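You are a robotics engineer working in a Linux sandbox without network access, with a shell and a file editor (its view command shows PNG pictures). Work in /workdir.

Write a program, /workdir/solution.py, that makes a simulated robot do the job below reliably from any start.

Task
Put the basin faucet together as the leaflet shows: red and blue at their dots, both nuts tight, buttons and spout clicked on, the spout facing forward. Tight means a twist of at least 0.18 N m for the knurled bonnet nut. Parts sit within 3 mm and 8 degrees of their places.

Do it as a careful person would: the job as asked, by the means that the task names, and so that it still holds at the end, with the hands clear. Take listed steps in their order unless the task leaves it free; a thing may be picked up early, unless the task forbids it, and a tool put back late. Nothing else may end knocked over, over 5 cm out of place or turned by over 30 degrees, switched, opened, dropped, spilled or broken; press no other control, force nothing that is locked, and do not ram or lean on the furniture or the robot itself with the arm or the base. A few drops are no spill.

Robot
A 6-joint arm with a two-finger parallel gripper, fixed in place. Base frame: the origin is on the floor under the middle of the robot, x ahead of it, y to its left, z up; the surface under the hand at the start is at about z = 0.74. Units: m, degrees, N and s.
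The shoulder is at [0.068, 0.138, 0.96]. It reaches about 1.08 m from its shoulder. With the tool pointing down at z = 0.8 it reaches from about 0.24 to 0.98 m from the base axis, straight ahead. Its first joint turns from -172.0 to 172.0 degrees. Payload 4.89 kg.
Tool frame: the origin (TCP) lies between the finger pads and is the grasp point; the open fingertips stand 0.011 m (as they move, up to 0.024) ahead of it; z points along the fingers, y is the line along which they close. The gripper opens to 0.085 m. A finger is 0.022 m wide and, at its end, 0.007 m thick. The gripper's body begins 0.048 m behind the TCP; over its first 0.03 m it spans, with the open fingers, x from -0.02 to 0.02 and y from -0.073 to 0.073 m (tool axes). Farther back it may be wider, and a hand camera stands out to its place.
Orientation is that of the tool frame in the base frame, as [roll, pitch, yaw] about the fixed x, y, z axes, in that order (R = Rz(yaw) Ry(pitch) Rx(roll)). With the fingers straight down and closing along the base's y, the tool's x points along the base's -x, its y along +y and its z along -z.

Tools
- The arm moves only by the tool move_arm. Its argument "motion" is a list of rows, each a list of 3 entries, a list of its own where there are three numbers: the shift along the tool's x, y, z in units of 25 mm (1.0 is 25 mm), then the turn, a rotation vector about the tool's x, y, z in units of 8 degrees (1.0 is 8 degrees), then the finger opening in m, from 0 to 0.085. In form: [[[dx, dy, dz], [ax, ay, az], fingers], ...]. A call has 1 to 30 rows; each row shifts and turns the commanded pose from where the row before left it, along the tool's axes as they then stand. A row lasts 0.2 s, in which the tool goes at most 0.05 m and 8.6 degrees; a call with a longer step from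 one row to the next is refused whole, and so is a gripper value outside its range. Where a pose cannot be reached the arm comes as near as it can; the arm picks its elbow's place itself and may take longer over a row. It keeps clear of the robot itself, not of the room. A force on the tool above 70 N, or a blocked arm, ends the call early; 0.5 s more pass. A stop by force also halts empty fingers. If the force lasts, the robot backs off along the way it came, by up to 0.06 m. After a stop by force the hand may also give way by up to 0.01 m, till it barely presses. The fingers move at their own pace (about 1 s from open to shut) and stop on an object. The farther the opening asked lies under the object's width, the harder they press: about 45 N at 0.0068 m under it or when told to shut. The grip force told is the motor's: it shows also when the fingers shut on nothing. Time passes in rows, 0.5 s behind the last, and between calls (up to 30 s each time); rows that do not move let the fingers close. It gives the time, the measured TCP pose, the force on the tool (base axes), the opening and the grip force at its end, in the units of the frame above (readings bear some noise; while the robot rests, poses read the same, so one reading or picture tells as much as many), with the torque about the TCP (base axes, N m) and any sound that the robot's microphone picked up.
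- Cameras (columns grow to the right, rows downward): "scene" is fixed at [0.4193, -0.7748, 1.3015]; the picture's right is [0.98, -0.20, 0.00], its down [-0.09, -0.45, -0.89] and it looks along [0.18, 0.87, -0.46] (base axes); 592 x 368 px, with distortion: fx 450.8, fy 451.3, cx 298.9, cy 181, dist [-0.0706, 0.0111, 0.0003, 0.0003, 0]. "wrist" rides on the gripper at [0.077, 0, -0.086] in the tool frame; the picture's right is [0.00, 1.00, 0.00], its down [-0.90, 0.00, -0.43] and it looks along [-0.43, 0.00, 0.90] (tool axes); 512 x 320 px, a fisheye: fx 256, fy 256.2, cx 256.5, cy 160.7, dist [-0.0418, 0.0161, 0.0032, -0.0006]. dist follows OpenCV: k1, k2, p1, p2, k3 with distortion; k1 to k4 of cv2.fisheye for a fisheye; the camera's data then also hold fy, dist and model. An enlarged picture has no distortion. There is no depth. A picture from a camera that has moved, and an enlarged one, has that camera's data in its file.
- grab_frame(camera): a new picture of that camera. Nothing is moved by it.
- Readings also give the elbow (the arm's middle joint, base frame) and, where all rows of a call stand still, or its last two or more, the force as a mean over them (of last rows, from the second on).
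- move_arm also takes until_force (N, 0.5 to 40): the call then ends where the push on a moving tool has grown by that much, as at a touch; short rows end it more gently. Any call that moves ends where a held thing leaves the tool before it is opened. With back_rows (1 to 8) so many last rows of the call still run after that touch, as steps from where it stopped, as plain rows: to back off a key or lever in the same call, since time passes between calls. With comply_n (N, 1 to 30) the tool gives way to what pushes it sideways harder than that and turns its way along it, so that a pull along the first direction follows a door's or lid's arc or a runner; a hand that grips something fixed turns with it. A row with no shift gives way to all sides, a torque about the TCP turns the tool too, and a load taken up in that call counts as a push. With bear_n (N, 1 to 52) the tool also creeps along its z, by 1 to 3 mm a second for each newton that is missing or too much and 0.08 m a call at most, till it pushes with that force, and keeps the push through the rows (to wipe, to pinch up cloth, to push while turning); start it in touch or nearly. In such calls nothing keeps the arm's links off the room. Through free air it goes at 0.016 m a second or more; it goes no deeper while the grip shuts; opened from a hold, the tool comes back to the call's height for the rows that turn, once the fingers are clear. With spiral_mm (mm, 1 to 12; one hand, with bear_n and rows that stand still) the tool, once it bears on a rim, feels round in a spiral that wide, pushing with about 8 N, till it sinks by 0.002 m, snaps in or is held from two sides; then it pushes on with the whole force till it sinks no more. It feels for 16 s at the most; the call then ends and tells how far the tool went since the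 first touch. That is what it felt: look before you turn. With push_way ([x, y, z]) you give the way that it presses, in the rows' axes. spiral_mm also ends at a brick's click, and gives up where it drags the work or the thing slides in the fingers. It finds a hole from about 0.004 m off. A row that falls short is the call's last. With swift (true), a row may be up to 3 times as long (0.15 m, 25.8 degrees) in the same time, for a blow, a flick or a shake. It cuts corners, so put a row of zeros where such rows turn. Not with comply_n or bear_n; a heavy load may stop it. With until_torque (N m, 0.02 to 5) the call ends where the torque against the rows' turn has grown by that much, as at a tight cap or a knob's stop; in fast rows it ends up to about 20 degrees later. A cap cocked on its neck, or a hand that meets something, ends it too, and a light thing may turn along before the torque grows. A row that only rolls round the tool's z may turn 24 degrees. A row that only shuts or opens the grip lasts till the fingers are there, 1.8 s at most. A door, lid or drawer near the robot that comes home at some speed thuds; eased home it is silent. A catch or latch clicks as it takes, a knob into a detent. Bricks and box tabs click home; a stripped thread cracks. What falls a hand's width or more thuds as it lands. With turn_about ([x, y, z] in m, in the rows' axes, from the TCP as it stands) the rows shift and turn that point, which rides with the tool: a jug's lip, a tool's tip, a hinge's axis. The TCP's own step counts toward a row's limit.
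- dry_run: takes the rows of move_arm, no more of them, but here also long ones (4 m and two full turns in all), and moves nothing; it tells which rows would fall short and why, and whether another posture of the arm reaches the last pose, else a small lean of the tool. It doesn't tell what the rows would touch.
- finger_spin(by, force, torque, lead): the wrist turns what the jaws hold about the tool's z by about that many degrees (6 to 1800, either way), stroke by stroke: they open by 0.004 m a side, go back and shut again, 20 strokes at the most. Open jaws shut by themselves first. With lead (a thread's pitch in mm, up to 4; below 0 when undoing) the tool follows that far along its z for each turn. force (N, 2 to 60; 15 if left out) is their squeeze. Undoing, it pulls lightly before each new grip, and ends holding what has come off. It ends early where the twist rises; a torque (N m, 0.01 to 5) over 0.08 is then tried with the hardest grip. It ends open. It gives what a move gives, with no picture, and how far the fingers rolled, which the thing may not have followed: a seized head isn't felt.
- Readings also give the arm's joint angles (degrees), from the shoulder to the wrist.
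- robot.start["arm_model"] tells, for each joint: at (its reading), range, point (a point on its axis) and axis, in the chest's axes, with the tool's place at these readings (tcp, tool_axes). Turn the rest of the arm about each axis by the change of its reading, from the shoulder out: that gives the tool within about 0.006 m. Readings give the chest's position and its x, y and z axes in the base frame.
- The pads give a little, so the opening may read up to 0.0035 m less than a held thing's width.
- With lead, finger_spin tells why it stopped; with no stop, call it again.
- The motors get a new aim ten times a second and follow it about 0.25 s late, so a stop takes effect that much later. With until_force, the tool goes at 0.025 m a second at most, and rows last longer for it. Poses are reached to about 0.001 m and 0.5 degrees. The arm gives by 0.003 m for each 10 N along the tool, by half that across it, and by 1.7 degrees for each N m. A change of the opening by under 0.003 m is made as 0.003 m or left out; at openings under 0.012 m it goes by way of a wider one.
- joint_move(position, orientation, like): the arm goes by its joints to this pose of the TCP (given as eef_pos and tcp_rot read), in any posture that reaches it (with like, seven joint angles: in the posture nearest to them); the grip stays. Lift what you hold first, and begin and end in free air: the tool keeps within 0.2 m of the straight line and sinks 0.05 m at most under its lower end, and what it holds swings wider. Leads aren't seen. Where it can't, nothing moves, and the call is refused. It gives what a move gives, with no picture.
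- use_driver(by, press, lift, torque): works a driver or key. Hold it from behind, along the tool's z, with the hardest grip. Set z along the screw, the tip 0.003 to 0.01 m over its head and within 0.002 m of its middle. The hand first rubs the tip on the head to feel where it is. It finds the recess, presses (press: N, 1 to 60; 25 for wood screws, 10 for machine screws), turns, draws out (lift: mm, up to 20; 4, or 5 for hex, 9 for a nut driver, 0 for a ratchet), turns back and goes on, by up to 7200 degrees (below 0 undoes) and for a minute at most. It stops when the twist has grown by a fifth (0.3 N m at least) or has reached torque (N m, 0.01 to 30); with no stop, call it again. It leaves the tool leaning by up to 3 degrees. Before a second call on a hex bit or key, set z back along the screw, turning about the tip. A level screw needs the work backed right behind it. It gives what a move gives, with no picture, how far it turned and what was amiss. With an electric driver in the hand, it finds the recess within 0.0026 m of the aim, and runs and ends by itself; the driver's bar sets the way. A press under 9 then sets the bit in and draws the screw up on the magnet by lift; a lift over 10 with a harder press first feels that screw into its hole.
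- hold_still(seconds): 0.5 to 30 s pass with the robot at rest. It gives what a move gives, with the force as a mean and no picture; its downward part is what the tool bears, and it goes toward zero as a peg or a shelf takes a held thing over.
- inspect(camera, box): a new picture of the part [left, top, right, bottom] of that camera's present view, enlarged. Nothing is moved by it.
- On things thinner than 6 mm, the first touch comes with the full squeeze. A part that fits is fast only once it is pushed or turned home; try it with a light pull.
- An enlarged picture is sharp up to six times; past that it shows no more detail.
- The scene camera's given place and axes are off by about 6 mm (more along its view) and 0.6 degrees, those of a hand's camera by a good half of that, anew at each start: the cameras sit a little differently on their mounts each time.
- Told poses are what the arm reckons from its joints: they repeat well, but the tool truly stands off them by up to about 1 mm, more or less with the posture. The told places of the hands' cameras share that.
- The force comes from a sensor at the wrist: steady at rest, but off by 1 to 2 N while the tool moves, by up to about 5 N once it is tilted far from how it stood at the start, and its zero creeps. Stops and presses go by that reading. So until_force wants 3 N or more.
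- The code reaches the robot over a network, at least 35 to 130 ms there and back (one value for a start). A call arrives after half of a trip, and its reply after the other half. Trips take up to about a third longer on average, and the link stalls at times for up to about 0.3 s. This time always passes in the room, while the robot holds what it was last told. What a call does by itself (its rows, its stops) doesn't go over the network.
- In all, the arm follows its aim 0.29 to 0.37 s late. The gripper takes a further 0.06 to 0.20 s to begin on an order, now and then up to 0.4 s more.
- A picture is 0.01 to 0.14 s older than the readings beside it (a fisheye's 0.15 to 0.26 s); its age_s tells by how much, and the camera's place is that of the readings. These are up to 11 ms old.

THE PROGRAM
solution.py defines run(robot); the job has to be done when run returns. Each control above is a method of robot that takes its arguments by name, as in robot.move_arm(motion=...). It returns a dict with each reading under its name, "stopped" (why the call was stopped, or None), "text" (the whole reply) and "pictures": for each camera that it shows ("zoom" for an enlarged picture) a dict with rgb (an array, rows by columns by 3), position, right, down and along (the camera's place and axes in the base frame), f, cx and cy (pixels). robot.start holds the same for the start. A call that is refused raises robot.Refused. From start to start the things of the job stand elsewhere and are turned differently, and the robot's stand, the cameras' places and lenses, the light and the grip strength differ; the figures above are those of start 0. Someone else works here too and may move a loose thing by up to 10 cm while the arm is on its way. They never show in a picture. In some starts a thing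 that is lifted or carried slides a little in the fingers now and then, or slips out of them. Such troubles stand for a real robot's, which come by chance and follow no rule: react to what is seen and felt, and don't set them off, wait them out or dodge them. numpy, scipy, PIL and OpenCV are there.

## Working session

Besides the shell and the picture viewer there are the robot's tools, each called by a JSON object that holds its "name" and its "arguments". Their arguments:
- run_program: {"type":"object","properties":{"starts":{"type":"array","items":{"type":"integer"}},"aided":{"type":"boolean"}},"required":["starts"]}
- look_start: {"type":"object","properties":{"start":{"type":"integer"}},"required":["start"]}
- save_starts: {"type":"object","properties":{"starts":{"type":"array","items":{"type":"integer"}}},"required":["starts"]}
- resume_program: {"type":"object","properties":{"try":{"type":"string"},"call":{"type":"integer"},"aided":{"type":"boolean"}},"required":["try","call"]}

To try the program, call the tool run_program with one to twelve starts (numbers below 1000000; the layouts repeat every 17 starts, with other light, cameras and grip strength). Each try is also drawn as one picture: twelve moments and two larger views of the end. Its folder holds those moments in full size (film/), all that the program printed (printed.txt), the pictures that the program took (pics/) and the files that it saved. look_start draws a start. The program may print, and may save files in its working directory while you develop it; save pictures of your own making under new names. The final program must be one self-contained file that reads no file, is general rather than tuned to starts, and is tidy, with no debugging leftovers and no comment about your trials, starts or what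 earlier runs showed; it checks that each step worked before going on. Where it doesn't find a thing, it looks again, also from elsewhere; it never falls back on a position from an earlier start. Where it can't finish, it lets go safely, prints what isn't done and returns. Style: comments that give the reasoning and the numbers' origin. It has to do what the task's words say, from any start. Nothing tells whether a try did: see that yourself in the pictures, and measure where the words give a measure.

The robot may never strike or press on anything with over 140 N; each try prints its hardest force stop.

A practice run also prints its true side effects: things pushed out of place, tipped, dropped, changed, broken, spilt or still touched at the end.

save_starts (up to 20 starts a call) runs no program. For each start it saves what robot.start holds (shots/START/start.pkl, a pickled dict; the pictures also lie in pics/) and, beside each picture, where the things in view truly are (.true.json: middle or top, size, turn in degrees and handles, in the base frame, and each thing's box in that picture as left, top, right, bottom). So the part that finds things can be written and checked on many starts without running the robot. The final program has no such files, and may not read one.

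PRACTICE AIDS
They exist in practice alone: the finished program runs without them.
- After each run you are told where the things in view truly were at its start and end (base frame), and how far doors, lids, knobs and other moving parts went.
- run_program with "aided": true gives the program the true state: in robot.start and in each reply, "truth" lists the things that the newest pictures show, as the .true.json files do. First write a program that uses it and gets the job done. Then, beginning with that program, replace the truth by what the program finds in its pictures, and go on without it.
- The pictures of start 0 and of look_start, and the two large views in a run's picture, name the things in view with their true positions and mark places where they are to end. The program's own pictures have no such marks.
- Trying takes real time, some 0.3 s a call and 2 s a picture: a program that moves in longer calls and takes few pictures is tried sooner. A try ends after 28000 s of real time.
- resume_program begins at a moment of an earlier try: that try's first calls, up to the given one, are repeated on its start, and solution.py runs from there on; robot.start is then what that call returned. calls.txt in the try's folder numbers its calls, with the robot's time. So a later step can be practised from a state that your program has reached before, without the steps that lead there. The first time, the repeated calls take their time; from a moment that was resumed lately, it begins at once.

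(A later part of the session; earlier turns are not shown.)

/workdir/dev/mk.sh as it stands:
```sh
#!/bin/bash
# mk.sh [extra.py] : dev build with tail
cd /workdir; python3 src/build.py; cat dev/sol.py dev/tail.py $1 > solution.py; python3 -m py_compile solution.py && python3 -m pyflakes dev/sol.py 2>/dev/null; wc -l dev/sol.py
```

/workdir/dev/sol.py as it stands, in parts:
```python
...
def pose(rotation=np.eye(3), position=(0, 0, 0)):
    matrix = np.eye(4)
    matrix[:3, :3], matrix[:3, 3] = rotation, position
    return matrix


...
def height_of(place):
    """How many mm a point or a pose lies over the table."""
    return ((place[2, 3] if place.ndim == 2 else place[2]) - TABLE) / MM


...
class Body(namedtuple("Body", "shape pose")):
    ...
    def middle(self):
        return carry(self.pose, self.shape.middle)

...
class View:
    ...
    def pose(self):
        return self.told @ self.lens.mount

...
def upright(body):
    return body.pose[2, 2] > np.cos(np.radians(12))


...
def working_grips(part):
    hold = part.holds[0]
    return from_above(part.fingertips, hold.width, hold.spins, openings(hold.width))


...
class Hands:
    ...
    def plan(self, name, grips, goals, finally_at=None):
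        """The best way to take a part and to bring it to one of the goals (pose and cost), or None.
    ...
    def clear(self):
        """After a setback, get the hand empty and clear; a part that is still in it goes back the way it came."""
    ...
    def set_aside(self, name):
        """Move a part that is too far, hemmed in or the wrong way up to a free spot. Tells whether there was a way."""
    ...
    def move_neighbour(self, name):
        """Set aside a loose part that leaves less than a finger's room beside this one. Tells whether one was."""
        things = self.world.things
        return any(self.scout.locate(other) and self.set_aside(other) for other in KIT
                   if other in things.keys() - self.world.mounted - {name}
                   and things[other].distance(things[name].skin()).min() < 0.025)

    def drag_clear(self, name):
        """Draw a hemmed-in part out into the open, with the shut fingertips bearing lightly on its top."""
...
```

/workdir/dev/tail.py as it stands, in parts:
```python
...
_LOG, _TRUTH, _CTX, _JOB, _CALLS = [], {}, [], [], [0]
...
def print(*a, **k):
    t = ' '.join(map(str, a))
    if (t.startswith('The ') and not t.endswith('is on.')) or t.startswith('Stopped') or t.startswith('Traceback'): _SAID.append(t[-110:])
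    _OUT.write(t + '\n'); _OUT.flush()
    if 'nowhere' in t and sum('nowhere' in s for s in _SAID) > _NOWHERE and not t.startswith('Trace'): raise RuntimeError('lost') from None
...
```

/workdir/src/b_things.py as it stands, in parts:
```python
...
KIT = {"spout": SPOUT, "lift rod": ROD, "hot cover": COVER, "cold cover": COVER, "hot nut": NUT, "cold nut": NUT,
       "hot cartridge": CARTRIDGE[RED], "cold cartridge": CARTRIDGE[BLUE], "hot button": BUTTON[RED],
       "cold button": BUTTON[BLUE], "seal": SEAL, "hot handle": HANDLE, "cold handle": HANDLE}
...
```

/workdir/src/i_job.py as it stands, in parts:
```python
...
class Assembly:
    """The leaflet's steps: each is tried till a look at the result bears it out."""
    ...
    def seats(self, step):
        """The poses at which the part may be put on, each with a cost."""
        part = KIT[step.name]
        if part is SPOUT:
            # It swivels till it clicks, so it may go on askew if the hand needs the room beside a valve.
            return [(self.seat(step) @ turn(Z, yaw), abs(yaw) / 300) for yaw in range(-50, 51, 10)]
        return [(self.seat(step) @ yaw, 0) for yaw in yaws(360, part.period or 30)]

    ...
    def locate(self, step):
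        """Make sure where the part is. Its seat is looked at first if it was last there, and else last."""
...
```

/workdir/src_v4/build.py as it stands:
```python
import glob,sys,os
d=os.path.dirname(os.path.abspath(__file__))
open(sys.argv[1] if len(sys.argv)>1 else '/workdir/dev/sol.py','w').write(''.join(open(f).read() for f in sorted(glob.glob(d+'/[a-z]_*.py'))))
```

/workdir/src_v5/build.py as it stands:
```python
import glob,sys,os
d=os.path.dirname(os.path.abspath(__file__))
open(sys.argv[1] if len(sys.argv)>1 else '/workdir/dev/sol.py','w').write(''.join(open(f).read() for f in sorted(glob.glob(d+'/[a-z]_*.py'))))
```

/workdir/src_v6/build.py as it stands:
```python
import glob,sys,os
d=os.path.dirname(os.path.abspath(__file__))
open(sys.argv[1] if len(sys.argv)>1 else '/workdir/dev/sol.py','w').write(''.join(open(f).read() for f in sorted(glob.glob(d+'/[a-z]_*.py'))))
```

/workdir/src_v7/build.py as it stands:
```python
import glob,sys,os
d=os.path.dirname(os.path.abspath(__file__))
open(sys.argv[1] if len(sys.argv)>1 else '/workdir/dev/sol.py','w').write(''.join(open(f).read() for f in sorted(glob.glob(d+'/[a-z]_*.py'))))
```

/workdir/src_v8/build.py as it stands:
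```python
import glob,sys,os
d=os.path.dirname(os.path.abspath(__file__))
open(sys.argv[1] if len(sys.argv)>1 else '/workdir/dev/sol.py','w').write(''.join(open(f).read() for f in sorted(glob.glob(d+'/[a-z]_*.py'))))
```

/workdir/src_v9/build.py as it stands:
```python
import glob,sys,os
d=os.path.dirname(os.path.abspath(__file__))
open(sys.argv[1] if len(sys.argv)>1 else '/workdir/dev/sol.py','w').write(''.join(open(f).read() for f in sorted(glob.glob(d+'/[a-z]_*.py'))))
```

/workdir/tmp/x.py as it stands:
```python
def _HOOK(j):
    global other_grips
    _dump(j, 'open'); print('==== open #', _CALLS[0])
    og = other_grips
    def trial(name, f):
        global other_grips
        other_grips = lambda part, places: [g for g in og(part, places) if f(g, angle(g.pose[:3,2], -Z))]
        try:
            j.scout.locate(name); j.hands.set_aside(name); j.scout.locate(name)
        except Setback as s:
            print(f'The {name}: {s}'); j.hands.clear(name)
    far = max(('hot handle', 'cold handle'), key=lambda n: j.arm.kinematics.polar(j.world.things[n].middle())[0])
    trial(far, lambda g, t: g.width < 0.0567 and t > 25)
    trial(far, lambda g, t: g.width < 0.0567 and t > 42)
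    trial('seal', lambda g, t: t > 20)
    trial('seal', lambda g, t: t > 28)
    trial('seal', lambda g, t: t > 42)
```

```bash
cd /workdir && cat src/c_vision.py src/d_search.py
```

```text
# ------------------------------------------------------------------ vision

# Where each paint lies in the plane of log(red / green) and log(blue / green),
# counted from the table's own colour so that the light's cast drops out. Light
# and shade stretch each paint from a point to a line.
PAINT_LINES = {GREEN: ((-0.15, 0.02), (0.02, 0)), GREY: ((0.02, 0.21), (0.25, 0.02)),
               WOOD: ((0.38, -0.1), (0.56, -0.4)), BRASS: ((0.22, -0.45), (0.5, -1.4)),
               RED: ((0.95, 0), (1.5, 0)), BLUE: ((-0.2, 0.45), (-0.6, 0.66))}


def tones(rgb, blur):
    """Log brightness and the two log colour ratios of each pixel."""
    logs = np.log(cv2.GaussianBlur(rgb.astype(np.float32), (0, 0), blur) + 4)
    return np.dstack([logs.mean(2), logs[..., 0] - logs[..., 1], logs[..., 2] - logs[..., 1]])


def table_colour(pictures):
    """The colour ratios of the table: the most common among the greenish pixels."""
    ratios = np.vstack([tones(p["rgb"], 1)[::4, ::4, 1:].reshape(-1, 2) for p in pictures])
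    ratios = ratios[(ratios < -0.04).all(1)]
    colour = np.median(ratios, 0)
    for _ in range(4):
        colour = ratios[np.linalg.norm(ratios - colour, axis=1) < 0.06].mean(0)
    return colour


def camera_pose(picture):
    axes = np.column_stack([picture[key] for key in ("right", "down", "along")])
    return pose(Rotation.from_matrix(axes).as_matrix(), picture["position"])


class Lens:
    """What the pictures of the hand camera share: its error of mounting and its colour cast."""

    def __init__(self, green):
        self.mount, self.green = np.eye(4), green


class View:
    """An enlarged picture, which is a plain pinhole picture, with the hand that shows in it."""

    def __init__(self, picture, lens, tool, width):
        self.told, self.lens = camera_pose(picture), lens
        self.f, self.centre = picture["f"], np.array([picture["cx"], picture["cy"]])
        self.size = np.array(picture["rgb"].shape[1::-1])
        self.hand = Body(Shape(gripper(round(width + 0.002, 3)).solids[:-2]), tool)
        # Chrome often differs from the table in colour alone, so colour counts double.
        self.tones = tones(picture["rgb"], 0.8) * np.float32([1, 2, 2])
        smooth = tones(picture["rgb"], 1.1)
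        ratios, gaps = smooth[..., 1:] - np.float32(lens.green), []
        for a, b in np.float32(list(PAINT_LINES.values())):
            share = np.clip((ratios - a) @ (b - a) / ((b - a) @ (b - a)), 0, 1)
            gaps.append(np.linalg.norm(ratios - a - share[..., None] * (b - a), axis=2))
        self.paint = np.uint8(list(PAINT_LINES))[np.argmin(gaps, 0)]
        # Black rubber is about a third as bright as the table; what is tinged green may be mere shadow.
        green = self.paint == GREEN
        level = np.median(smooth[green, 0] if green.any() else smooth[..., 0])
        self.paint[(self.paint & (GREEN | GREY) > 0) & (smooth[..., 0] < level - 0.55 - 0.15 * green)] |= BLACK
        coarse = np.stack(np.meshgrid(*(spaced(0, size, 6) for size in self.size)), -1)
        depth = self.hand.cast(self.eye, self.rays(coarse.reshape(-1, 2)), 1.5 * MM)[0]
        hidden = np.uint8(np.isfinite(depth)).reshape(coarse.shape[:2])
        self.paint[cv2.resize(hidden, self.size, interpolation=cv2.INTER_NEAREST) > 0] = 0

    @property
    def pose(self):
        return self.told @ self.lens.mount

    @property
    def eye(self):
        return self.pose[:3, 3]

    def pixels(self, points):
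        local = carry(inverse(self.pose), points)
        return self.centre + self.f * local[..., :2] / np.maximum(local[..., 2:], 1e-3)

    def rays(self, pixels):
        return unit(np.c_[(pixels - self.centre) / self.f, np.ones(len(pixels))]) @ self.pose[:3, :3].T

    def within(self, pixels):
        return ((pixels >= 1) & (pixels <= self.size - 2)).all(-1)

    def shows(self, points, others):
        """Which points lie in the picture, clear of the hand and of the other bodies."""
        rays = points - self.eye
        depth = first_hit([self.hand, *others], self.eye, unit(rays), 1 * MM)
        return self.within(self.pixels(points)) & (depth > np.linalg.norm(rays, axis=1) - 2 * MM)

    def paint_at(self, points):
        """The paint bits that the picture shows at these points; 0 outside it or behind the hand."""
        pixels = self.pixels(points)
        column, row = np.moveaxis(np.clip(pixels + 0.5, 0, self.size - 1).astype(int), -1, 0)
        return self.paint[row, column] * self.within(pixels)


def paint_template(view, body, others):
    """Points on a body and on the table round it, with the paints that they should show."""
    eye, middle, shape = view.eye, body.middle(), body.shape
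    step = max(shape.grain, shape.radius / 40)
    ticks = spaced(-shape.radius - 4 * step, shape.radius + 4 * step, step)
    grid = np.stack(np.meshgrid(ticks, ticks, [0]), -1).reshape(-1, 3)
    rays = unit(middle + grid @ axes_along(unit(middle - eye)).T - eye)
    depth, solid = body.cast(eye, rays)
    hit = np.isfinite(depth)
    points = eye + rays[hit] * depth[hit, None]
    normals, hollow = shape.surface(carry(inverse(body.pose), points), solid[hit])
    normals = normals @ body.pose[:3, :3].T
    mirrored = rays[hit, 2] - 2 * (rays[hit] * normals).sum(1) * normals[:, 2]
    paints = shape.paint[solid[hit]]
    telling = (paints > 0) & ~hollow & ((paints != GREY) | (mirrored > 0.2)) & view.shows(points, others)
    gap = cv2.distanceTransform(np.uint8(~hit).reshape(len(ticks), -1), cv2.DIST_L2, 3).ravel()
    rim = rays[(gap > 1.5) & (gap < 3.5)]
    rim = eye + rim[np.isinf(first_hit(others, eye, rim, 2 * MM))] * np.linalg.norm(middle - eye)
    return np.vstack([points[telling], rim]), np.r_[paints[telling], np.full(len(rim), GREEN)]


def paint_match(views, body, others, shifts=np.zeros((1, 3))):
    """How well the colours fit the body, from 0 to 1, for each of these shifts of it.

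    Every paint of the body has to fit, however little there is of it, and so has
    the table round it: the result is the geometric mean over them. A paint that
    can't be seen at all counts against the body, unseen table doesn't.
    """
    groups = [GREEN, *sorted(set(body.shape.paint) - {0})]
    good, count = np.ones((len(groups), len(shifts))), np.full((len(groups), len(shifts)), 4.0)
    good[0] = 4
    for view in views:
        points, paints = paint_template(view, body, others)
        for index, paint in enumerate(groups):
            some = points[paints == paint]
            seen = view.paint_at(some[::len(some) // 80 + 1, None] + shifts)
            weight = len(some) / max(1, len(seen))
            count[index] += weight * (seen > 0).sum(0)
            good[index] += weight * (seen & paint > 0).sum(0)
    return np.exp(np.log(good / count).mean(0))


def edge_samples(view, body, others, reach):
    """The body's visible edges and the steps of tone that the picture shows across them.

    Returns the points, the direction across each, and for each a row of offsets
    up to reach with the strength (0 to 1) of a step at that offset.
    """
    eye = view.eye
    found = body.shape.edges(carry(inverse(body.pose), eye))
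    points = carry(body.pose, np.vstack([points for points, _ in found]))
    ways = np.vstack([ways for _, ways in found]) @ body.pose[:3, :3].T
    rays, depth = unit(points - eye), np.linalg.norm(points - eye, axis=1)
    across = np.cross(ways, rays)
    keep = ((np.linalg.norm(across, axis=1) > 0.3) & view.shows(points, others)
            & (body.cast(eye, rays, -0.4 * MM)[0] > depth - 1 * MM))
    points, ways, across = points[keep], ways[keep], unit(across[keep])
    if not keep.any():
        return points, across, np.zeros((0, 1)), np.zeros((0, 1))
    step = max(depth.mean() / view.f, reach / 14)
    offsets = np.arange(-round(reach / step) - 2, round(reach / step) + 3) * step
    # Three rows side by side along the edge: steps that run another way wash out.
    profile = 0
    for along in (-0.7 * MM, 0, 0.7 * MM):
        row = (points + along * ways)[:, None] + offsets[:, None] * across[:, None]
        profile += cv2.remap(view.tones, np.float32(view.pixels(row)), None, cv2.INTER_LINEAR,
                             borderMode=cv2.BORDER_REPLICATE) / 3
    rise = np.linalg.norm(profile[:, 2:] - profile[:, :-2], axis=2)
    left, peak, right = rise[:, :-2], rise[:, 1:-1], rise[:, 2:]
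    summit = (peak > left) & (peak >= right)
    between = summit * (left - right) / np.minimum(2 * (left - 2 * peak + right), -1e-6)
    # A step of 0.08, some four times the grain of a poor picture, counts half.
    return points, across, offsets[2:-2] + between * step, summit * peak ** 2 / (peak ** 2 + 0.08 ** 2)


def edge_match(views, body, others):
    """The share of the body's visible edges that the pictures bear out."""
    support = [[]]
    for view in views:
        _, _, offsets, strength = edge_samples(view, body, others, 1.5 * MM)
        spread = np.hypot(0.3 * MM, 0.7 * np.linalg.norm(body.middle() - view.eye) / view.f)
        support.append((strength * np.exp(-0.5 * (offsets / spread) ** 2)).max(1))
    return np.concatenate(support).sum() / (sum(map(len, support)) + 10)


def freedom(shifts, turns, axes=np.eye(3)):
    """The ways in which a fit may move a body: how far (mm, degrees) along and about these axes."""
    scales = np.r_[np.multiply(shifts, MM), np.radians(turns)]
    return (np.kron(np.eye(2), axes) * scales)[:, scales > 0]


ON_TABLE = freedom((5, 5, 0), (0, 0, 10))
ANY_WAY = freedom((5, 5, 5), (10, 10, 10))


def fit(views, body, others, free, reach, mount_free=np.zeros((6, 0))):
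    """Move the body, by about reach at most, till its edges lie on those of the pictures.

    Chrome and threads show many false edges. So each point is drawn to all steps
    near it, the less the farther they are, and that nearness narrows round by round.
    With mount_free the camera's mounting is fitted too, on the body and on the
    open pads: only things at two distances tell a tilt of it from a shift.
    """
    if not views:
        return body
    lens = views[0].lens
    last = np.hypot(0.15 * MM, 0.6 * np.mean([np.linalg.norm(body.middle() - v.eye) / v.f for v in views]))
    total = np.zeros(free.shape[1] + mount_free.shape[1])
    for spreads in np.geomspace(max(reach / 2, last), last, 16).reshape(4, 4):
        middle, rows = body.middle(), []
        pads = [(view, Body(PADS, view.hand.pose)) for view in views[:3] if mount_free.size]
        for view, subject in [(view, body) for view in views] + pads:
            points, across, offsets, strength = edge_samples(view, subject, others, 2.5 * spreads[0])
            moved = np.c_[across, np.cross(points - middle, across)] @ free * (subject is body)
            local, normal = carry(inverse(view.pose), points), across @ view.pose[:3, :3]
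            slopes = np.c_[moved, -np.c_[normal, np.cross(local, normal)] @ mount_free]
            rows.append((slopes, offsets, strength))
        change = 0 * total
        for spread in spreads:
            # The points' errors are far from independent, so each counts a tenth
            # against the wish to move no farther than free suggests.
            matrix, vector = np.eye(len(total)), -total
            for slopes, offsets, strength in rows:
                pull = strength * np.exp(-0.5 * ((offsets - (slopes @ change)[:, None]) / spread) ** 2)
                pull *= 0.1 / spread ** 2 / (pull.sum(1, keepdims=True) + 0.2)
                matrix += slopes.T * pull.sum(1) @ slopes
                vector = vector + slopes.T @ (pull * offsets).sum(1)
            change = np.linalg.solve(matrix, vector)
        total += change
        own, mount = np.split(change, [free.shape[1]])
        body = body.at(about(middle, twist(free @ own)) @ body.pose)
        lens.mount = lens.mount @ twist(mount_free @ mount)
    return body


# ------------------------------------------------------------ finding things

CELL = 4 * MM  # the maps of the table have cells this wide


def square(centre, reach, step=CELL):
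    """A level grid of points round a centre, as rows by columns by 3."""
    ticks = np.arange(-round(reach / step), round(reach / step) + 1) * step
    return centre + np.stack(np.meshgrid(ticks, ticks, [0]), -1)[:, :, 0]


def disc(diameter):
    cells = int(diameter / CELL) | 1
    return cv2.getStructuringElement(cv2.MORPH_ELLIPSE, (cells, cells))


def paint_share(views, points, paint):
    """For each point, the share of the views that show this paint there."""
    seen = np.array([view.paint_at(points) for view in views])
    return np.float32((seen & paint > 0).sum(0) / ((seen > 0).sum(0) + 0.5))


def footprint(bodies, grid, margin):
    """Which cells of a grid lie under the bodies, or within margin of that."""
    mask = np.zeros(grid.shape[:2], np.uint8)
    for body in bodies:
        for solid in body.shape.corners.reshape(-1, 8, 3):
            cells = (carry(body.pose, solid) - grid[0, 0])[:, :2] / CELL
            cv2.fillConvexPoly(mask, cv2.convexHull(np.int32(cells.round())), 1)
    return cv2.dilate(mask, disc(2 * margin)) > 0


def peaks(score, grid, apart, count):
    """The best points of a map that lie so far apart, down to a quarter of the very best."""
    score, found = score.copy(), []
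    least = max(score.max() / 4, 0.02)
    while len(found) < count and score.max() > least:
        found.append(grid[np.unravel_index(score.argmax(), score.shape)])
        score[np.linalg.norm(grid - found[-1], axis=-1) < apart] = 0
    return found


def patches(views, grid, paint, size, allowed, count):
    """Where patches of a paint, about size across, lie on the grid's level."""
    share = paint_share(views, grid, paint) * allowed
    inner, outer = (cv2.GaussianBlur(share, (0, 0), factor * size / CELL) for factor in (0.3, 1))
    return peaks((inner - outer) * allowed, grid, 0.8 * size, count)


def best_views(views, point, count=5):
    """The views that show a point, those that show it largest first."""
    showing = [view for view in views if view.paint_at(point)]
    return sorted(showing, key=lambda view: np.linalg.norm(point - view.eye) / view.f)[:count]


def best_shift(views, body, others, shifts):
    """The body at the shift where the colours fit best, and how well they do."""
    scores = paint_match(views, body, others, shifts)
    # The top is flat where colour can't tell, so take the middle of it.
    top = shifts[scores > 0.99 * scores.max()].mean(0)
    return scores.max(), body.at(shift(top) @ body.pose)


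def resting(shape, attitude, point, floor=TABLE):
    """The shape in that attitude with its middle over a point and its lowest spot on the floor."""
    middle, lowest = carry(attitude, shape.middle), carry(attitude, shape.skin)[:, 2].min()
    return Body(shape, shift([point[0] - middle[0], point[1] - middle[1], floor - lowest]) @ attitude)


def floor_under(point, others):
    """The height on which a loose thing lies at this point: the table's, unless it fell on the base or the rest."""
    above = np.r_[point[:2], TABLE + 0.1]
    drop = first_hit([body for body in others if body.shape in DECKS], above, -Z[None], 0)[0]
    return np.clip(above[2] - drop, TABLE, TABLE + PLATE * MM)


def search(views, shape, spots, attitudes, reach, others):
    """Try the attitudes at each spot and up to reach from it; the results, best first."""
    shifts = square(np.zeros(3), reach, max(reach / 10, 1.5 * MM)).reshape(-1, 3)
    bodies = [resting(shape, attitude, spot, floor_under(spot, others)) for spot in spots for attitude in attitudes]
    found = [best_shift(best_views(views, body.middle()), body, others, shifts) for body in bodies]
    return sorted(found, key=lambda result: -result[0])


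def yaws(span, step):
    return [turn(Z, degrees) for degrees in np.arange(0, span, step)]


def quality(views, body, others):
    """How well the pictures bear a body out, by colours and edges together; 0 to 1.

    A pose that lies deeper in the table than a fit can err counts for less.
    """
    sunk = TABLE - body.skin()[::5, 2].min()
    likeness = np.sqrt(paint_match(views, body, others)[0] * edge_match(views, body, others))
    return likeness * np.interp(sunk / body.shape.grain, (1, 10), (1, 0))


# A thing that is where the model has it scores 0.5 to 0.9, and most look-alikes under 0.45. Wide
# views show small parts poorly, so there even a faint likeness is worth a closer look.
FAINT, LIKELY, SURE = 0.31, 0.45, 0.6


def credible(part, seated=False):
    """The quality from which close views are believed: midway between that of the part and of its look-alikes.

    Shadows look like the seal, a level run alone like the spout, and what stands at a seat like what goes on it.
    """
    if seated:
        return {NUT: 0.6, SEAL: 0.65, SPOUT: 0.6, ROD: 0.7}.get(part, 0.53)
    return {SEAL: 0.65, SPOUT: 0.6}.get(part, LIKELY)


def best_of(results):
    """The best among pairs of a quality and a body."""
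    return max(results, key=lambda result: result[0], default=(0, None))


def best_fit(views, guesses, others, free, reach):
    """Fit each guess; the quality and the body of the best."""
    fitted = [fit(views, guess, others, free, reach) for guess in guesses]
    return best_of((quality(views, body, others), body) for body in fitted)


def upright(body):
    return body.pose[2, 2] > np.cos(np.radians(12))


def refit(views, guesses, others, reach=3 * MM):
    """Like best_fit for guesses of one attitude; what rests on a floor is kept so unless it clearly leans."""
    if abs(guesses[0].skin()[:, 2].min() - floor_under(guesses[0].middle(), others)) > 0.3 * MM:
        return best_fit(views, guesses, others, ANY_WAY, reach)
    level = best_fit(views, guesses, others, ON_TABLE, reach)
    if upright(level[1]) and not FAINT < level[0] < SURE:
        return level
    leaning = best_fit(views, [level[1]], others, ANY_WAY, reach)
    return leaning if leaning[0] > level[0] + 0.12 else level


def lying(part):
    """A part's attitudes on its side. A thin end dips to the table; the cartridge also balances on its body."""
    dips = (-3.9,) if part is ROD else (0, 10.5) if part in CARTRIDGE.values() else (0,)
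    return [turn(Y, 90 + dip) for dip in dips]


def find_part(views, part, spots, others, fallen):
    """The quality and the body of the best fit of a small part at any of the spots."""
    groups = [] if part is ROD else [yaws(part.period or 1, 15)]
    if fallen:
        groups += [[yaw @ attitude @ turn(Z, 45) for yaw in yaws(360, 20)] for attitude in lying(part)]
        groups += [[turn(X, 180)]] * (part in TELLTALES)
    found = []
    for spot, attitudes in itertools.product(spots, groups):
        near = best_views(views, spot)
        guesses = search(near, part, [spot], attitudes, max(0.012, 0.8 * part.radius * fallen), others)
        if guesses[0][0] > 0.25:
            # Colour tells little about the turn of a square stem, so the edges have to choose among several.
            score, body = refit(near, [body for _, body in guesses[:3:2] + guesses[1::3][:2]], others)
            # Two things can't be in one place: such a find is the part's twin, or a shadow on something.
            # Raised by 1 mm, a part is clear of what it merely rests on.
            shared = max((other.distance(body.skin()[::5] + MM * Z) < 0.5 * MM).mean() for other in others)
            found.append((score * np.interp(shared, (0.1, 0.5), (1, 0.3)), body))
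    return best_of(found)


def find_on_plate(views, part, base, others):
    """Chrome shows on the chrome plate by its edges alone, so the part is fitted wherever it could stand there."""
    found = []
    for x, y, yaw in itertools.product(range(-128, 129, 8), range(-29, 36, 8), yaws(part.period or 1, 22.5)):
        guess = Body(part, base.pose @ shift(np.r_[x, y, PLATE] * MM) @ yaw)
        if min(other.distance(guess.skin()[::5]).min() for other in others) > -4 * MM:
            found.append(best_fit(best_views(views, guess.middle(), 3), [guess], others, ON_TABLE, 6 * MM))
    return best_of(found)


def spun(body):
    return [body.at(body.pose @ yaw) for yaw in yaws(body.shape.period or 1, 15)]


def flipped(body):
    return body.at(body.pose @ about(body.shape.middle, turn(X, 180)))


def ends_swapped(views, body, others):
    """Whether the pictures have a part's telltale hole at the other end than the body has."""
    def evidence(twin):
        rim = Body(TELLTALES[body.shape], twin.pose)
        # Along the axis a hole that goes through shows from either end, so only slanting views count.
        slanting = [view for view in views if 20 < angle(view.eye - rim.middle(), rim.middle() - twin.middle()) < 70]
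        level = freedom((5, 5, 0), (0, 0, 0), twin.pose[:3, :3])
        # A rim that is there scores over 0.7, mere reflections under 0.4; an unseen end ranks between.
        return max((edge_match([view], fit([view], rim, others, level, 1.5 * MM), others) for view in slanting),
                   default=0.55)
    return body.shape in TELLTALES and evidence(flipped(body)) > evidence(body)


def find_rest(views, table, others):
    spots = patches(views, table.grid + 0.012 * Z, WOOD, 0.08, table.top & ~footprint(others, table.grid, 0.01), 2)
    guesses = search(views, REST, spots, yaws(360, 15), 0.06, others)
    return best_fit(views, [body for _, body in guesses[:3]], others, ON_TABLE, 0.01)


def base_guess(views, table):
    """The base, from two patches of brass on wood that lie as far apart as its sockets."""
    wood = cv2.blur(paint_share(views, table.grid + 0.02 * Z, WOOD), (25, 25)) > 0.1
    spots = patches(views, table.grid + 0.045 * Z, BRASS, 0.026, table.top & wood, 12)
    return best_of(result for left, right in itertools.permutations(spots, 2)
                   if abs(np.linalg.norm(right - left) - (SOCKETS[1][0] - SOCKETS[0][0]) * MM) < 0.02
                   for result in search(views, BASE, [(left + right) / 2],
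                                        [turn(Z, heading(right - left) + more) for more in (-3, 0, 3)], 0.012, []))


def calibrate(views, base):
    """Fit the base together with the camera's mounting, which is off by about 3 mm and 0.3 degrees."""
    # The colours tell how far each view sees the base aside: what turns with the hand is the camera's share.
    slopes, asides = [], []
    for view in views:
        across = view.pose[:3, :2].T
        seen = best_shift([view], base, [], square(np.zeros(3), 0.015, MM).reshape(-1, 3)[:, :2] @ across)[1]
        slopes.append(np.c_[across[:, :2], -np.eye(2)])
        asides.append(across @ (seen.middle() - base.middle()))
    own, mount = np.linalg.lstsq(np.vstack(slopes), np.concatenate(asides), rcond=None)[0].reshape(2, 2)
    base, views[0].lens.mount = base.at(shift([*own, 0]) @ base.pose), views[0].lens.mount @ shift([*mount, 0])
    for reach in (5 * MM, 3 * MM, 1.5 * MM):
        base = fit(views, base, [], ON_TABLE, reach, freedom((3, 3, 3), (0.4, 0.4, 0.4)))
    return base


def grey_streaks(views, points, others):
    """For each point of a lattice, the share of the views that show a narrow grey streak there."""
    grey, seen = np.zeros((2, *points.shape[:3]), np.float32)
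    for view in views:
        # Grey areas much wider than the tube are the leaflet, the plate or a cover; they tell nothing.
        size = int(0.034 * view.f / np.linalg.norm(points.mean((0, 1, 2)) - view.eye)) | 1
        dull = np.float32((view.paint & GREY > 0) | (view.paint == 0))
        kernel = cv2.getStructuringElement(cv2.MORPH_ELLIPSE, (size + 8, size + 8))
        telling = (cv2.dilate(np.uint8(cv2.blur(dull, (size, size)) > 0.85), kernel) == 0) & (view.paint > 0)
        # The streak lies on the tube's upper side, some 5 mm over its axis.
        pixels = np.float32(view.pixels(points + 5 * MM * Z)).reshape(-1, points.shape[2], 2)
        for total, layer in ((grey, dull * telling), (seen, np.float32(telling))):
            layer = cv2.GaussianBlur(layer, (0, 0), size / 10)
            total += cv2.remap(layer, pixels, None, cv2.INTER_LINEAR).reshape(total.shape)
    volume = grey / np.maximum(seen, 3)
    for body in others:
        near = np.linalg.norm(points - body.middle(), axis=-1) < body.shape.radius
        volume[near] *= body.distance(points[near]) > 5 * MM
    return volume


def spout_guesses(views, table, centre, others, count):
    """Poses of the spout, which may lie any way up, in which its tube runs through grey streaks."""
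    points = square(np.r_[centre[:2], TABLE], 0.22) + np.arange(0, 0.14, CELL)[:, None, None, None] * Z
    # A streak that under a third of the views show counts against a pose; the table does so firmly.
    volume = grey_streaks(views, points, others) * table.at(table.top, points) - 0.3
    volume[:2] = -1
    stretches = [(s.frame, spaced(-s.half[2], s.half[2], 0.012)) for s in SPOUT.solids if s.half[2] > 3 * MM]
    axis = np.vstack([carry(frame, along[:, None] * Z) for frame, along in stretches] + [[0, 0, 0], [0.098, 0, 0.044]])
    ways = np.vstack([0 * along[:, None] + frame[:3, 2] for frame, along in stretches] + [-Z, -Z])

    def score(rotations, places):
        cells = ((axis - SPAN) @ rotations.swapaxes(-1, -2) + places[..., None, :] - points[0, 0, 0]) / CELL
        column, row, level = np.moveaxis(np.clip(cells + 0.5, 0, np.array(volume.shape[::-1]) - 1).astype(int), -1, 0)
        # Upright stretches mirror the table and tell nothing; the two end faces show when they face up.
        rise = rotations[..., 2, :] @ ways.T
        weights = np.c_[1.05 - rise[:, :-2] ** 2, 2 * np.maximum(rise[:, -2:], 0)]
        afloat = np.maximum(level.min(-1) * CELL - 0.025, 0)
        return (weights * volume[level, row, column]).sum(-1) - 200 * afloat

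    # Try many turns about the likeliest points, then let the best of them climb.
    spots = peaks(volume + 0.3, points, 0.012, 60)
    if not spots:
        return []
    random = np.random.default_rng(0)
    turns = Rotation.random(6000, random).as_matrix()
    rotations = np.vstack([turns[np.argsort(-score(turns, spot))[:10]] for spot in spots])
    places = np.repeat(spots, 10, axis=0)
    scores = score(rotations, places)
    for size in np.geomspace(1, 0.15, 200):
        nudges = random.normal(0, size, (len(places), 6))
        tried = Rotation.from_rotvec(0.15 * nudges[:, :3]).as_matrix() @ rotations, places + 5 * MM * nudges[:, 3:]
        new = score(*tried)
        better = new > scores
        rotations[better], places[better], scores[better] = tried[0][better], tried[1][better], new[better]
    guesses = []
    for index in np.argsort(-scores):
        place = pose(rotations[index], places[index]) @ shift(-SPAN)
        if len(guesses) < count and all(abs(carry(place, axis) - carry(g.pose, axis)).max() > 0.012 for g in guesses):
            guesses.append(Body(SPOUT, place))
    return guesses


def ways_to_hang(spout, others):
    """Yield the poses with the same level run in which the spout rests, within 20 mm, on the table or on a thing."""
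    for flip, swing in itertools.product((0, 180), range(0, 360, 10)):
        guess = spout.at(spout.pose @ about(SPAN, turn(Z, flip) @ turn(X, swing)))
        points = guess.skin()[::7]
        if abs(min(points[:, 2].min() - TABLE, *(2 * body.distance(points).min() for body in others))) < 0.02:
            yield guess


def find_spout(views, table, centre, others, tries):
    """The quality and the body of the best fit of the spout near a point.

    Of a standing spout only the level run shows as a streak, so every way to hang the rest
    from that is fitted: for so many of the guesses, or till the result is sure or hopeless.
    """
    guesses = [fit(views, guess, others, ANY_WAY, 6 * MM) for guess in spout_guesses(views, table, centre, others, 10)]
    found = []
    for guess in sorted(guesses, key=lambda guess: -quality(views, guess, others))[:tries]:
        hung = ways_to_hang(guess, others)
        # The streak bends at its ends, so the run may be 20 degrees off; that takes two fits to mend.
        for _ in range(2):
            hung = [fit(views, body, others, ANY_WAY, 12 * MM) for body in hung]
            found.append(best_fit(views, [guess, *hung], others, ANY_WAY, 4 * MM))
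            found.append(best_fit(views, [found[-1][1]], others, ANY_WAY, 4 * MM))
            if not FAINT < best_of(found)[0] < SURE:
                return best_of(found)
    return best_of(found)
```

```bash
cd /workdir && cat > dev/x_hem.py <<'EOF'
def _HOOK(j):
    arm, w, h = j.arm, j.world, j.hands
    steps = {s.name: s for s in j.steps()}
    name = _NAME; part = KIT[name]; log = []
    print(f"==== {name} #{_CALLS[0]} cpu {time.process_time():.0f}")
    for k in range(6):
        try:
            h.clear()
            if not j.scout.locate(name): log.append('LOST'); break
            b = w.things[name]; log.append(f"{b.pose[2,2]:.1f}h{height_of(b.middle()):.0f}")
            if upright(b) and h.plan(name, working_grips(part), j.seats(steps[name])): log.append('ok'); break
            if h.set_aside(name): log.append('aside')
            elif h.move_neighbour(name): log.append('neighbour')
            else: h.drag_clear(name); log.append('drag')
        except Setback as e:
            print('setback', name, e); log.append(str(e)[4:18])
            if 'no way' in str(e): break
    h.clear()
    print('The', name, *log)
Assembly.pair_up = lambda *a: None
EOF
cat dev/x_hem.py > tmp/x.py; cat >> tmp/x.py <<'EOF'
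_STATE='/workdir/runs/066_start331/state_hot_cartridge.pkl'; _NAME='hot nut'
EOF
dev/mk.sh tmp/x.py
```

```text
2149 dev/sol.py
```

{"name": "resume_program", "arguments": {"try": "066_start331", "call": 406}}

```text
start 331: the program ran to its end; ended at 1180 s after 94 calls; force stops 0; side effects: none; picture: runs/067_start331/film.png
truly, at the start (base frame, m): red valve cartridge middle [0.511, 0.659, 0.77], turned -120.0 degrees; chrome valve cover middle [0.147, 0.669, 0.76], turned -174.0 degrees; cross handle middle [0.185, 0.832, 0.748], turned 28.0 degrees; blue valve cartridge middle [0.15, 0.604, 0.77], turned -75.0 degrees; chrome valve cover middle [0.609, 0.436, 0.76], turned 71.0 degrees; cross handle middle [0.73, 0.672, 0.748], turned -9.0 degrees; black spout seal middle [0.558, 0.736, 0.744], turned -165.0 degrees; drain lift rod middle [0.248, 0.743, 0.793], turned 1.0 degrees; knurled bonnet nut middle [0.127, 0.393, 0.748], turned -39.0 degrees; red index button middle [0.223, 0.506, 0.746], turned -76.0 degrees; knurled bonnet nut middle [0.68, 0.578, 0.748], turned -96.0 degrees; blue index button middle [0.635, 0.684, 0.746], turned -12.0 degrees; faucet spout middle [0.36, 0.694, 0.76], turned -78.0 degrees
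truly, at the end (base frame, m): red valve cartridge middle [0.511, 0.659, 0.77], turned -120.0 degrees; chrome valve cover middle [0.357, 0.419, 0.76], turned 14.0 degrees; cross handle middle [0.033, 0.515, 0.748], turned 90.0 degrees; blue valve cartridge middle [0.15, 0.604, 0.77], turned -75.0 degrees; chrome valve cover middle [0.609, 0.436, 0.76], turned 71.0 degrees; cross handle middle [0.73, 0.672, 0.748], turned -9.0 degrees; black spout seal middle [0.558, 0.736, 0.744], turned -165.0 degrees; drain lift rod middle [0.248, 0.744, 0.793], turned 2.0 degrees; knurled bonnet nut middle [-0.064, 0.636, 0.748], turned 123.0 degrees; red index button middle [0.223, 0.506, 0.746], turned -76.0 degrees; knurled bonnet nut middle [0.68, 0.578, 0.748], turned -96.0 degrees; blue index button middle [0.635, 0.684, 0.746], turned -12.0 degrees; faucet spout middle [0.103, 0.734, 0.753], turned -62.0 degrees; baking soda box middle [-0.135, 1.003, 0.8], turned 8.0 degrees
The hot nut 0.0h18 neighbour 0.0h18 aside 1.0h8 ok
END mounted 0 t 1180.0 calls 500 pics 27 cpu 74
```

```bash
cd /workdir && cat dev/x_hem.py > tmp/x.py; cat >> tmp/x.py <<'EOF'
_STATE='/workdir/runs/066_start325/state_hot_button.pkl'; _NAME='hot cartridge'
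EOF
dev/mk.sh tmp/x.py
```

```text
2149 dev/sol.py
```

{"name": "resume_program", "arguments": {"try": "066_start325", "call": 405}}

```text
start 325: the program ran to its end; ended at 1307 s after 118 calls; force stops 0; side effects: none; picture: runs/068_start325/film.png
truly, at the start (base frame, m): red valve cartridge middle [0.746, 0.441, 0.77], turned 50.0 degrees; chrome valve cover middle [0.095, 0.629, 0.76], turned -65.0 degrees; cross handle middle [0.193, 0.44, 0.748], turned -142.0 degrees; blue valve cartridge middle [0.347, 0.767, 0.77], turned 100.0 degrees; chrome valve cover middle [0.604, 0.535, 0.76], turned -89.0 degrees; cross handle middle [0.705, 0.237, 0.748], turned -93.0 degrees; black spout seal middle [0.609, 0.274, 0.744], turned 139.0 degrees; drain lift rod middle [0.262, 0.671, 0.793], turned -25.0 degrees; knurled bonnet nut middle [0.071, 0.443, 0.748], turned 78.0 degrees; red index button middle [0.248, 0.546, 0.746], turned 127.0 degrees; knurled bonnet nut middle [0.678, 0.489, 0.748], turned -30.0 degrees; blue index button middle [0.534, 0.526, 0.746], turned -132.0 degrees; faucet spout middle [0.366, 0.614, 0.76], turned -26.0 degrees
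truly, at the end (base frame, m): red valve cartridge middle [-0.151, 0.459, 0.77], turned 177.0 degrees; chrome valve cover middle [0.117, 0.602, 0.76], turned 45.0 degrees; cross handle middle [-0.031, 0.562, 0.748], turned -120.0 degrees; blue valve cartridge middle [0.347, 0.767, 0.77], turned 100.0 degrees; chrome valve cover middle [0.604, 0.535, 0.76], turned -89.0 degrees; cross handle middle [0.705, 0.237, 0.748], turned -93.0 degrees; black spout seal middle [0.609, 0.274, 0.744], turned 139.0 degrees; knurled bonnet nut middle [0.408, 0.53, 0.748], turned 158.0 degrees; red index button middle [0.248, 0.546, 0.746], turned 127.0 degrees; knurled bonnet nut middle [0.678, 0.489, 0.748], turned -30.0 degrees; blue index button middle [0.534, 0.526, 0.746], turned -132.0 degrees; faucet spout middle [0.036, 0.737, 0.753], turned -178.0 degrees
The hot cartridge 0.0h10 neighbour 0.0h10 drag 0.0h10 aside 1.0h30 ok
END mounted 0 t 1307.2 calls 523 pics 33 cpu 137
```

```bash
cd /workdir && cp -r src src_v10 && python3 src/build.py /workdir/solution.py && cp solution.py final_069.py && python3 -m py_compile solution.py && wc -l solution.py && grep -n "open(\|pickle\|_HOOK" solution.py
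```

```text
2149 solution.py
```

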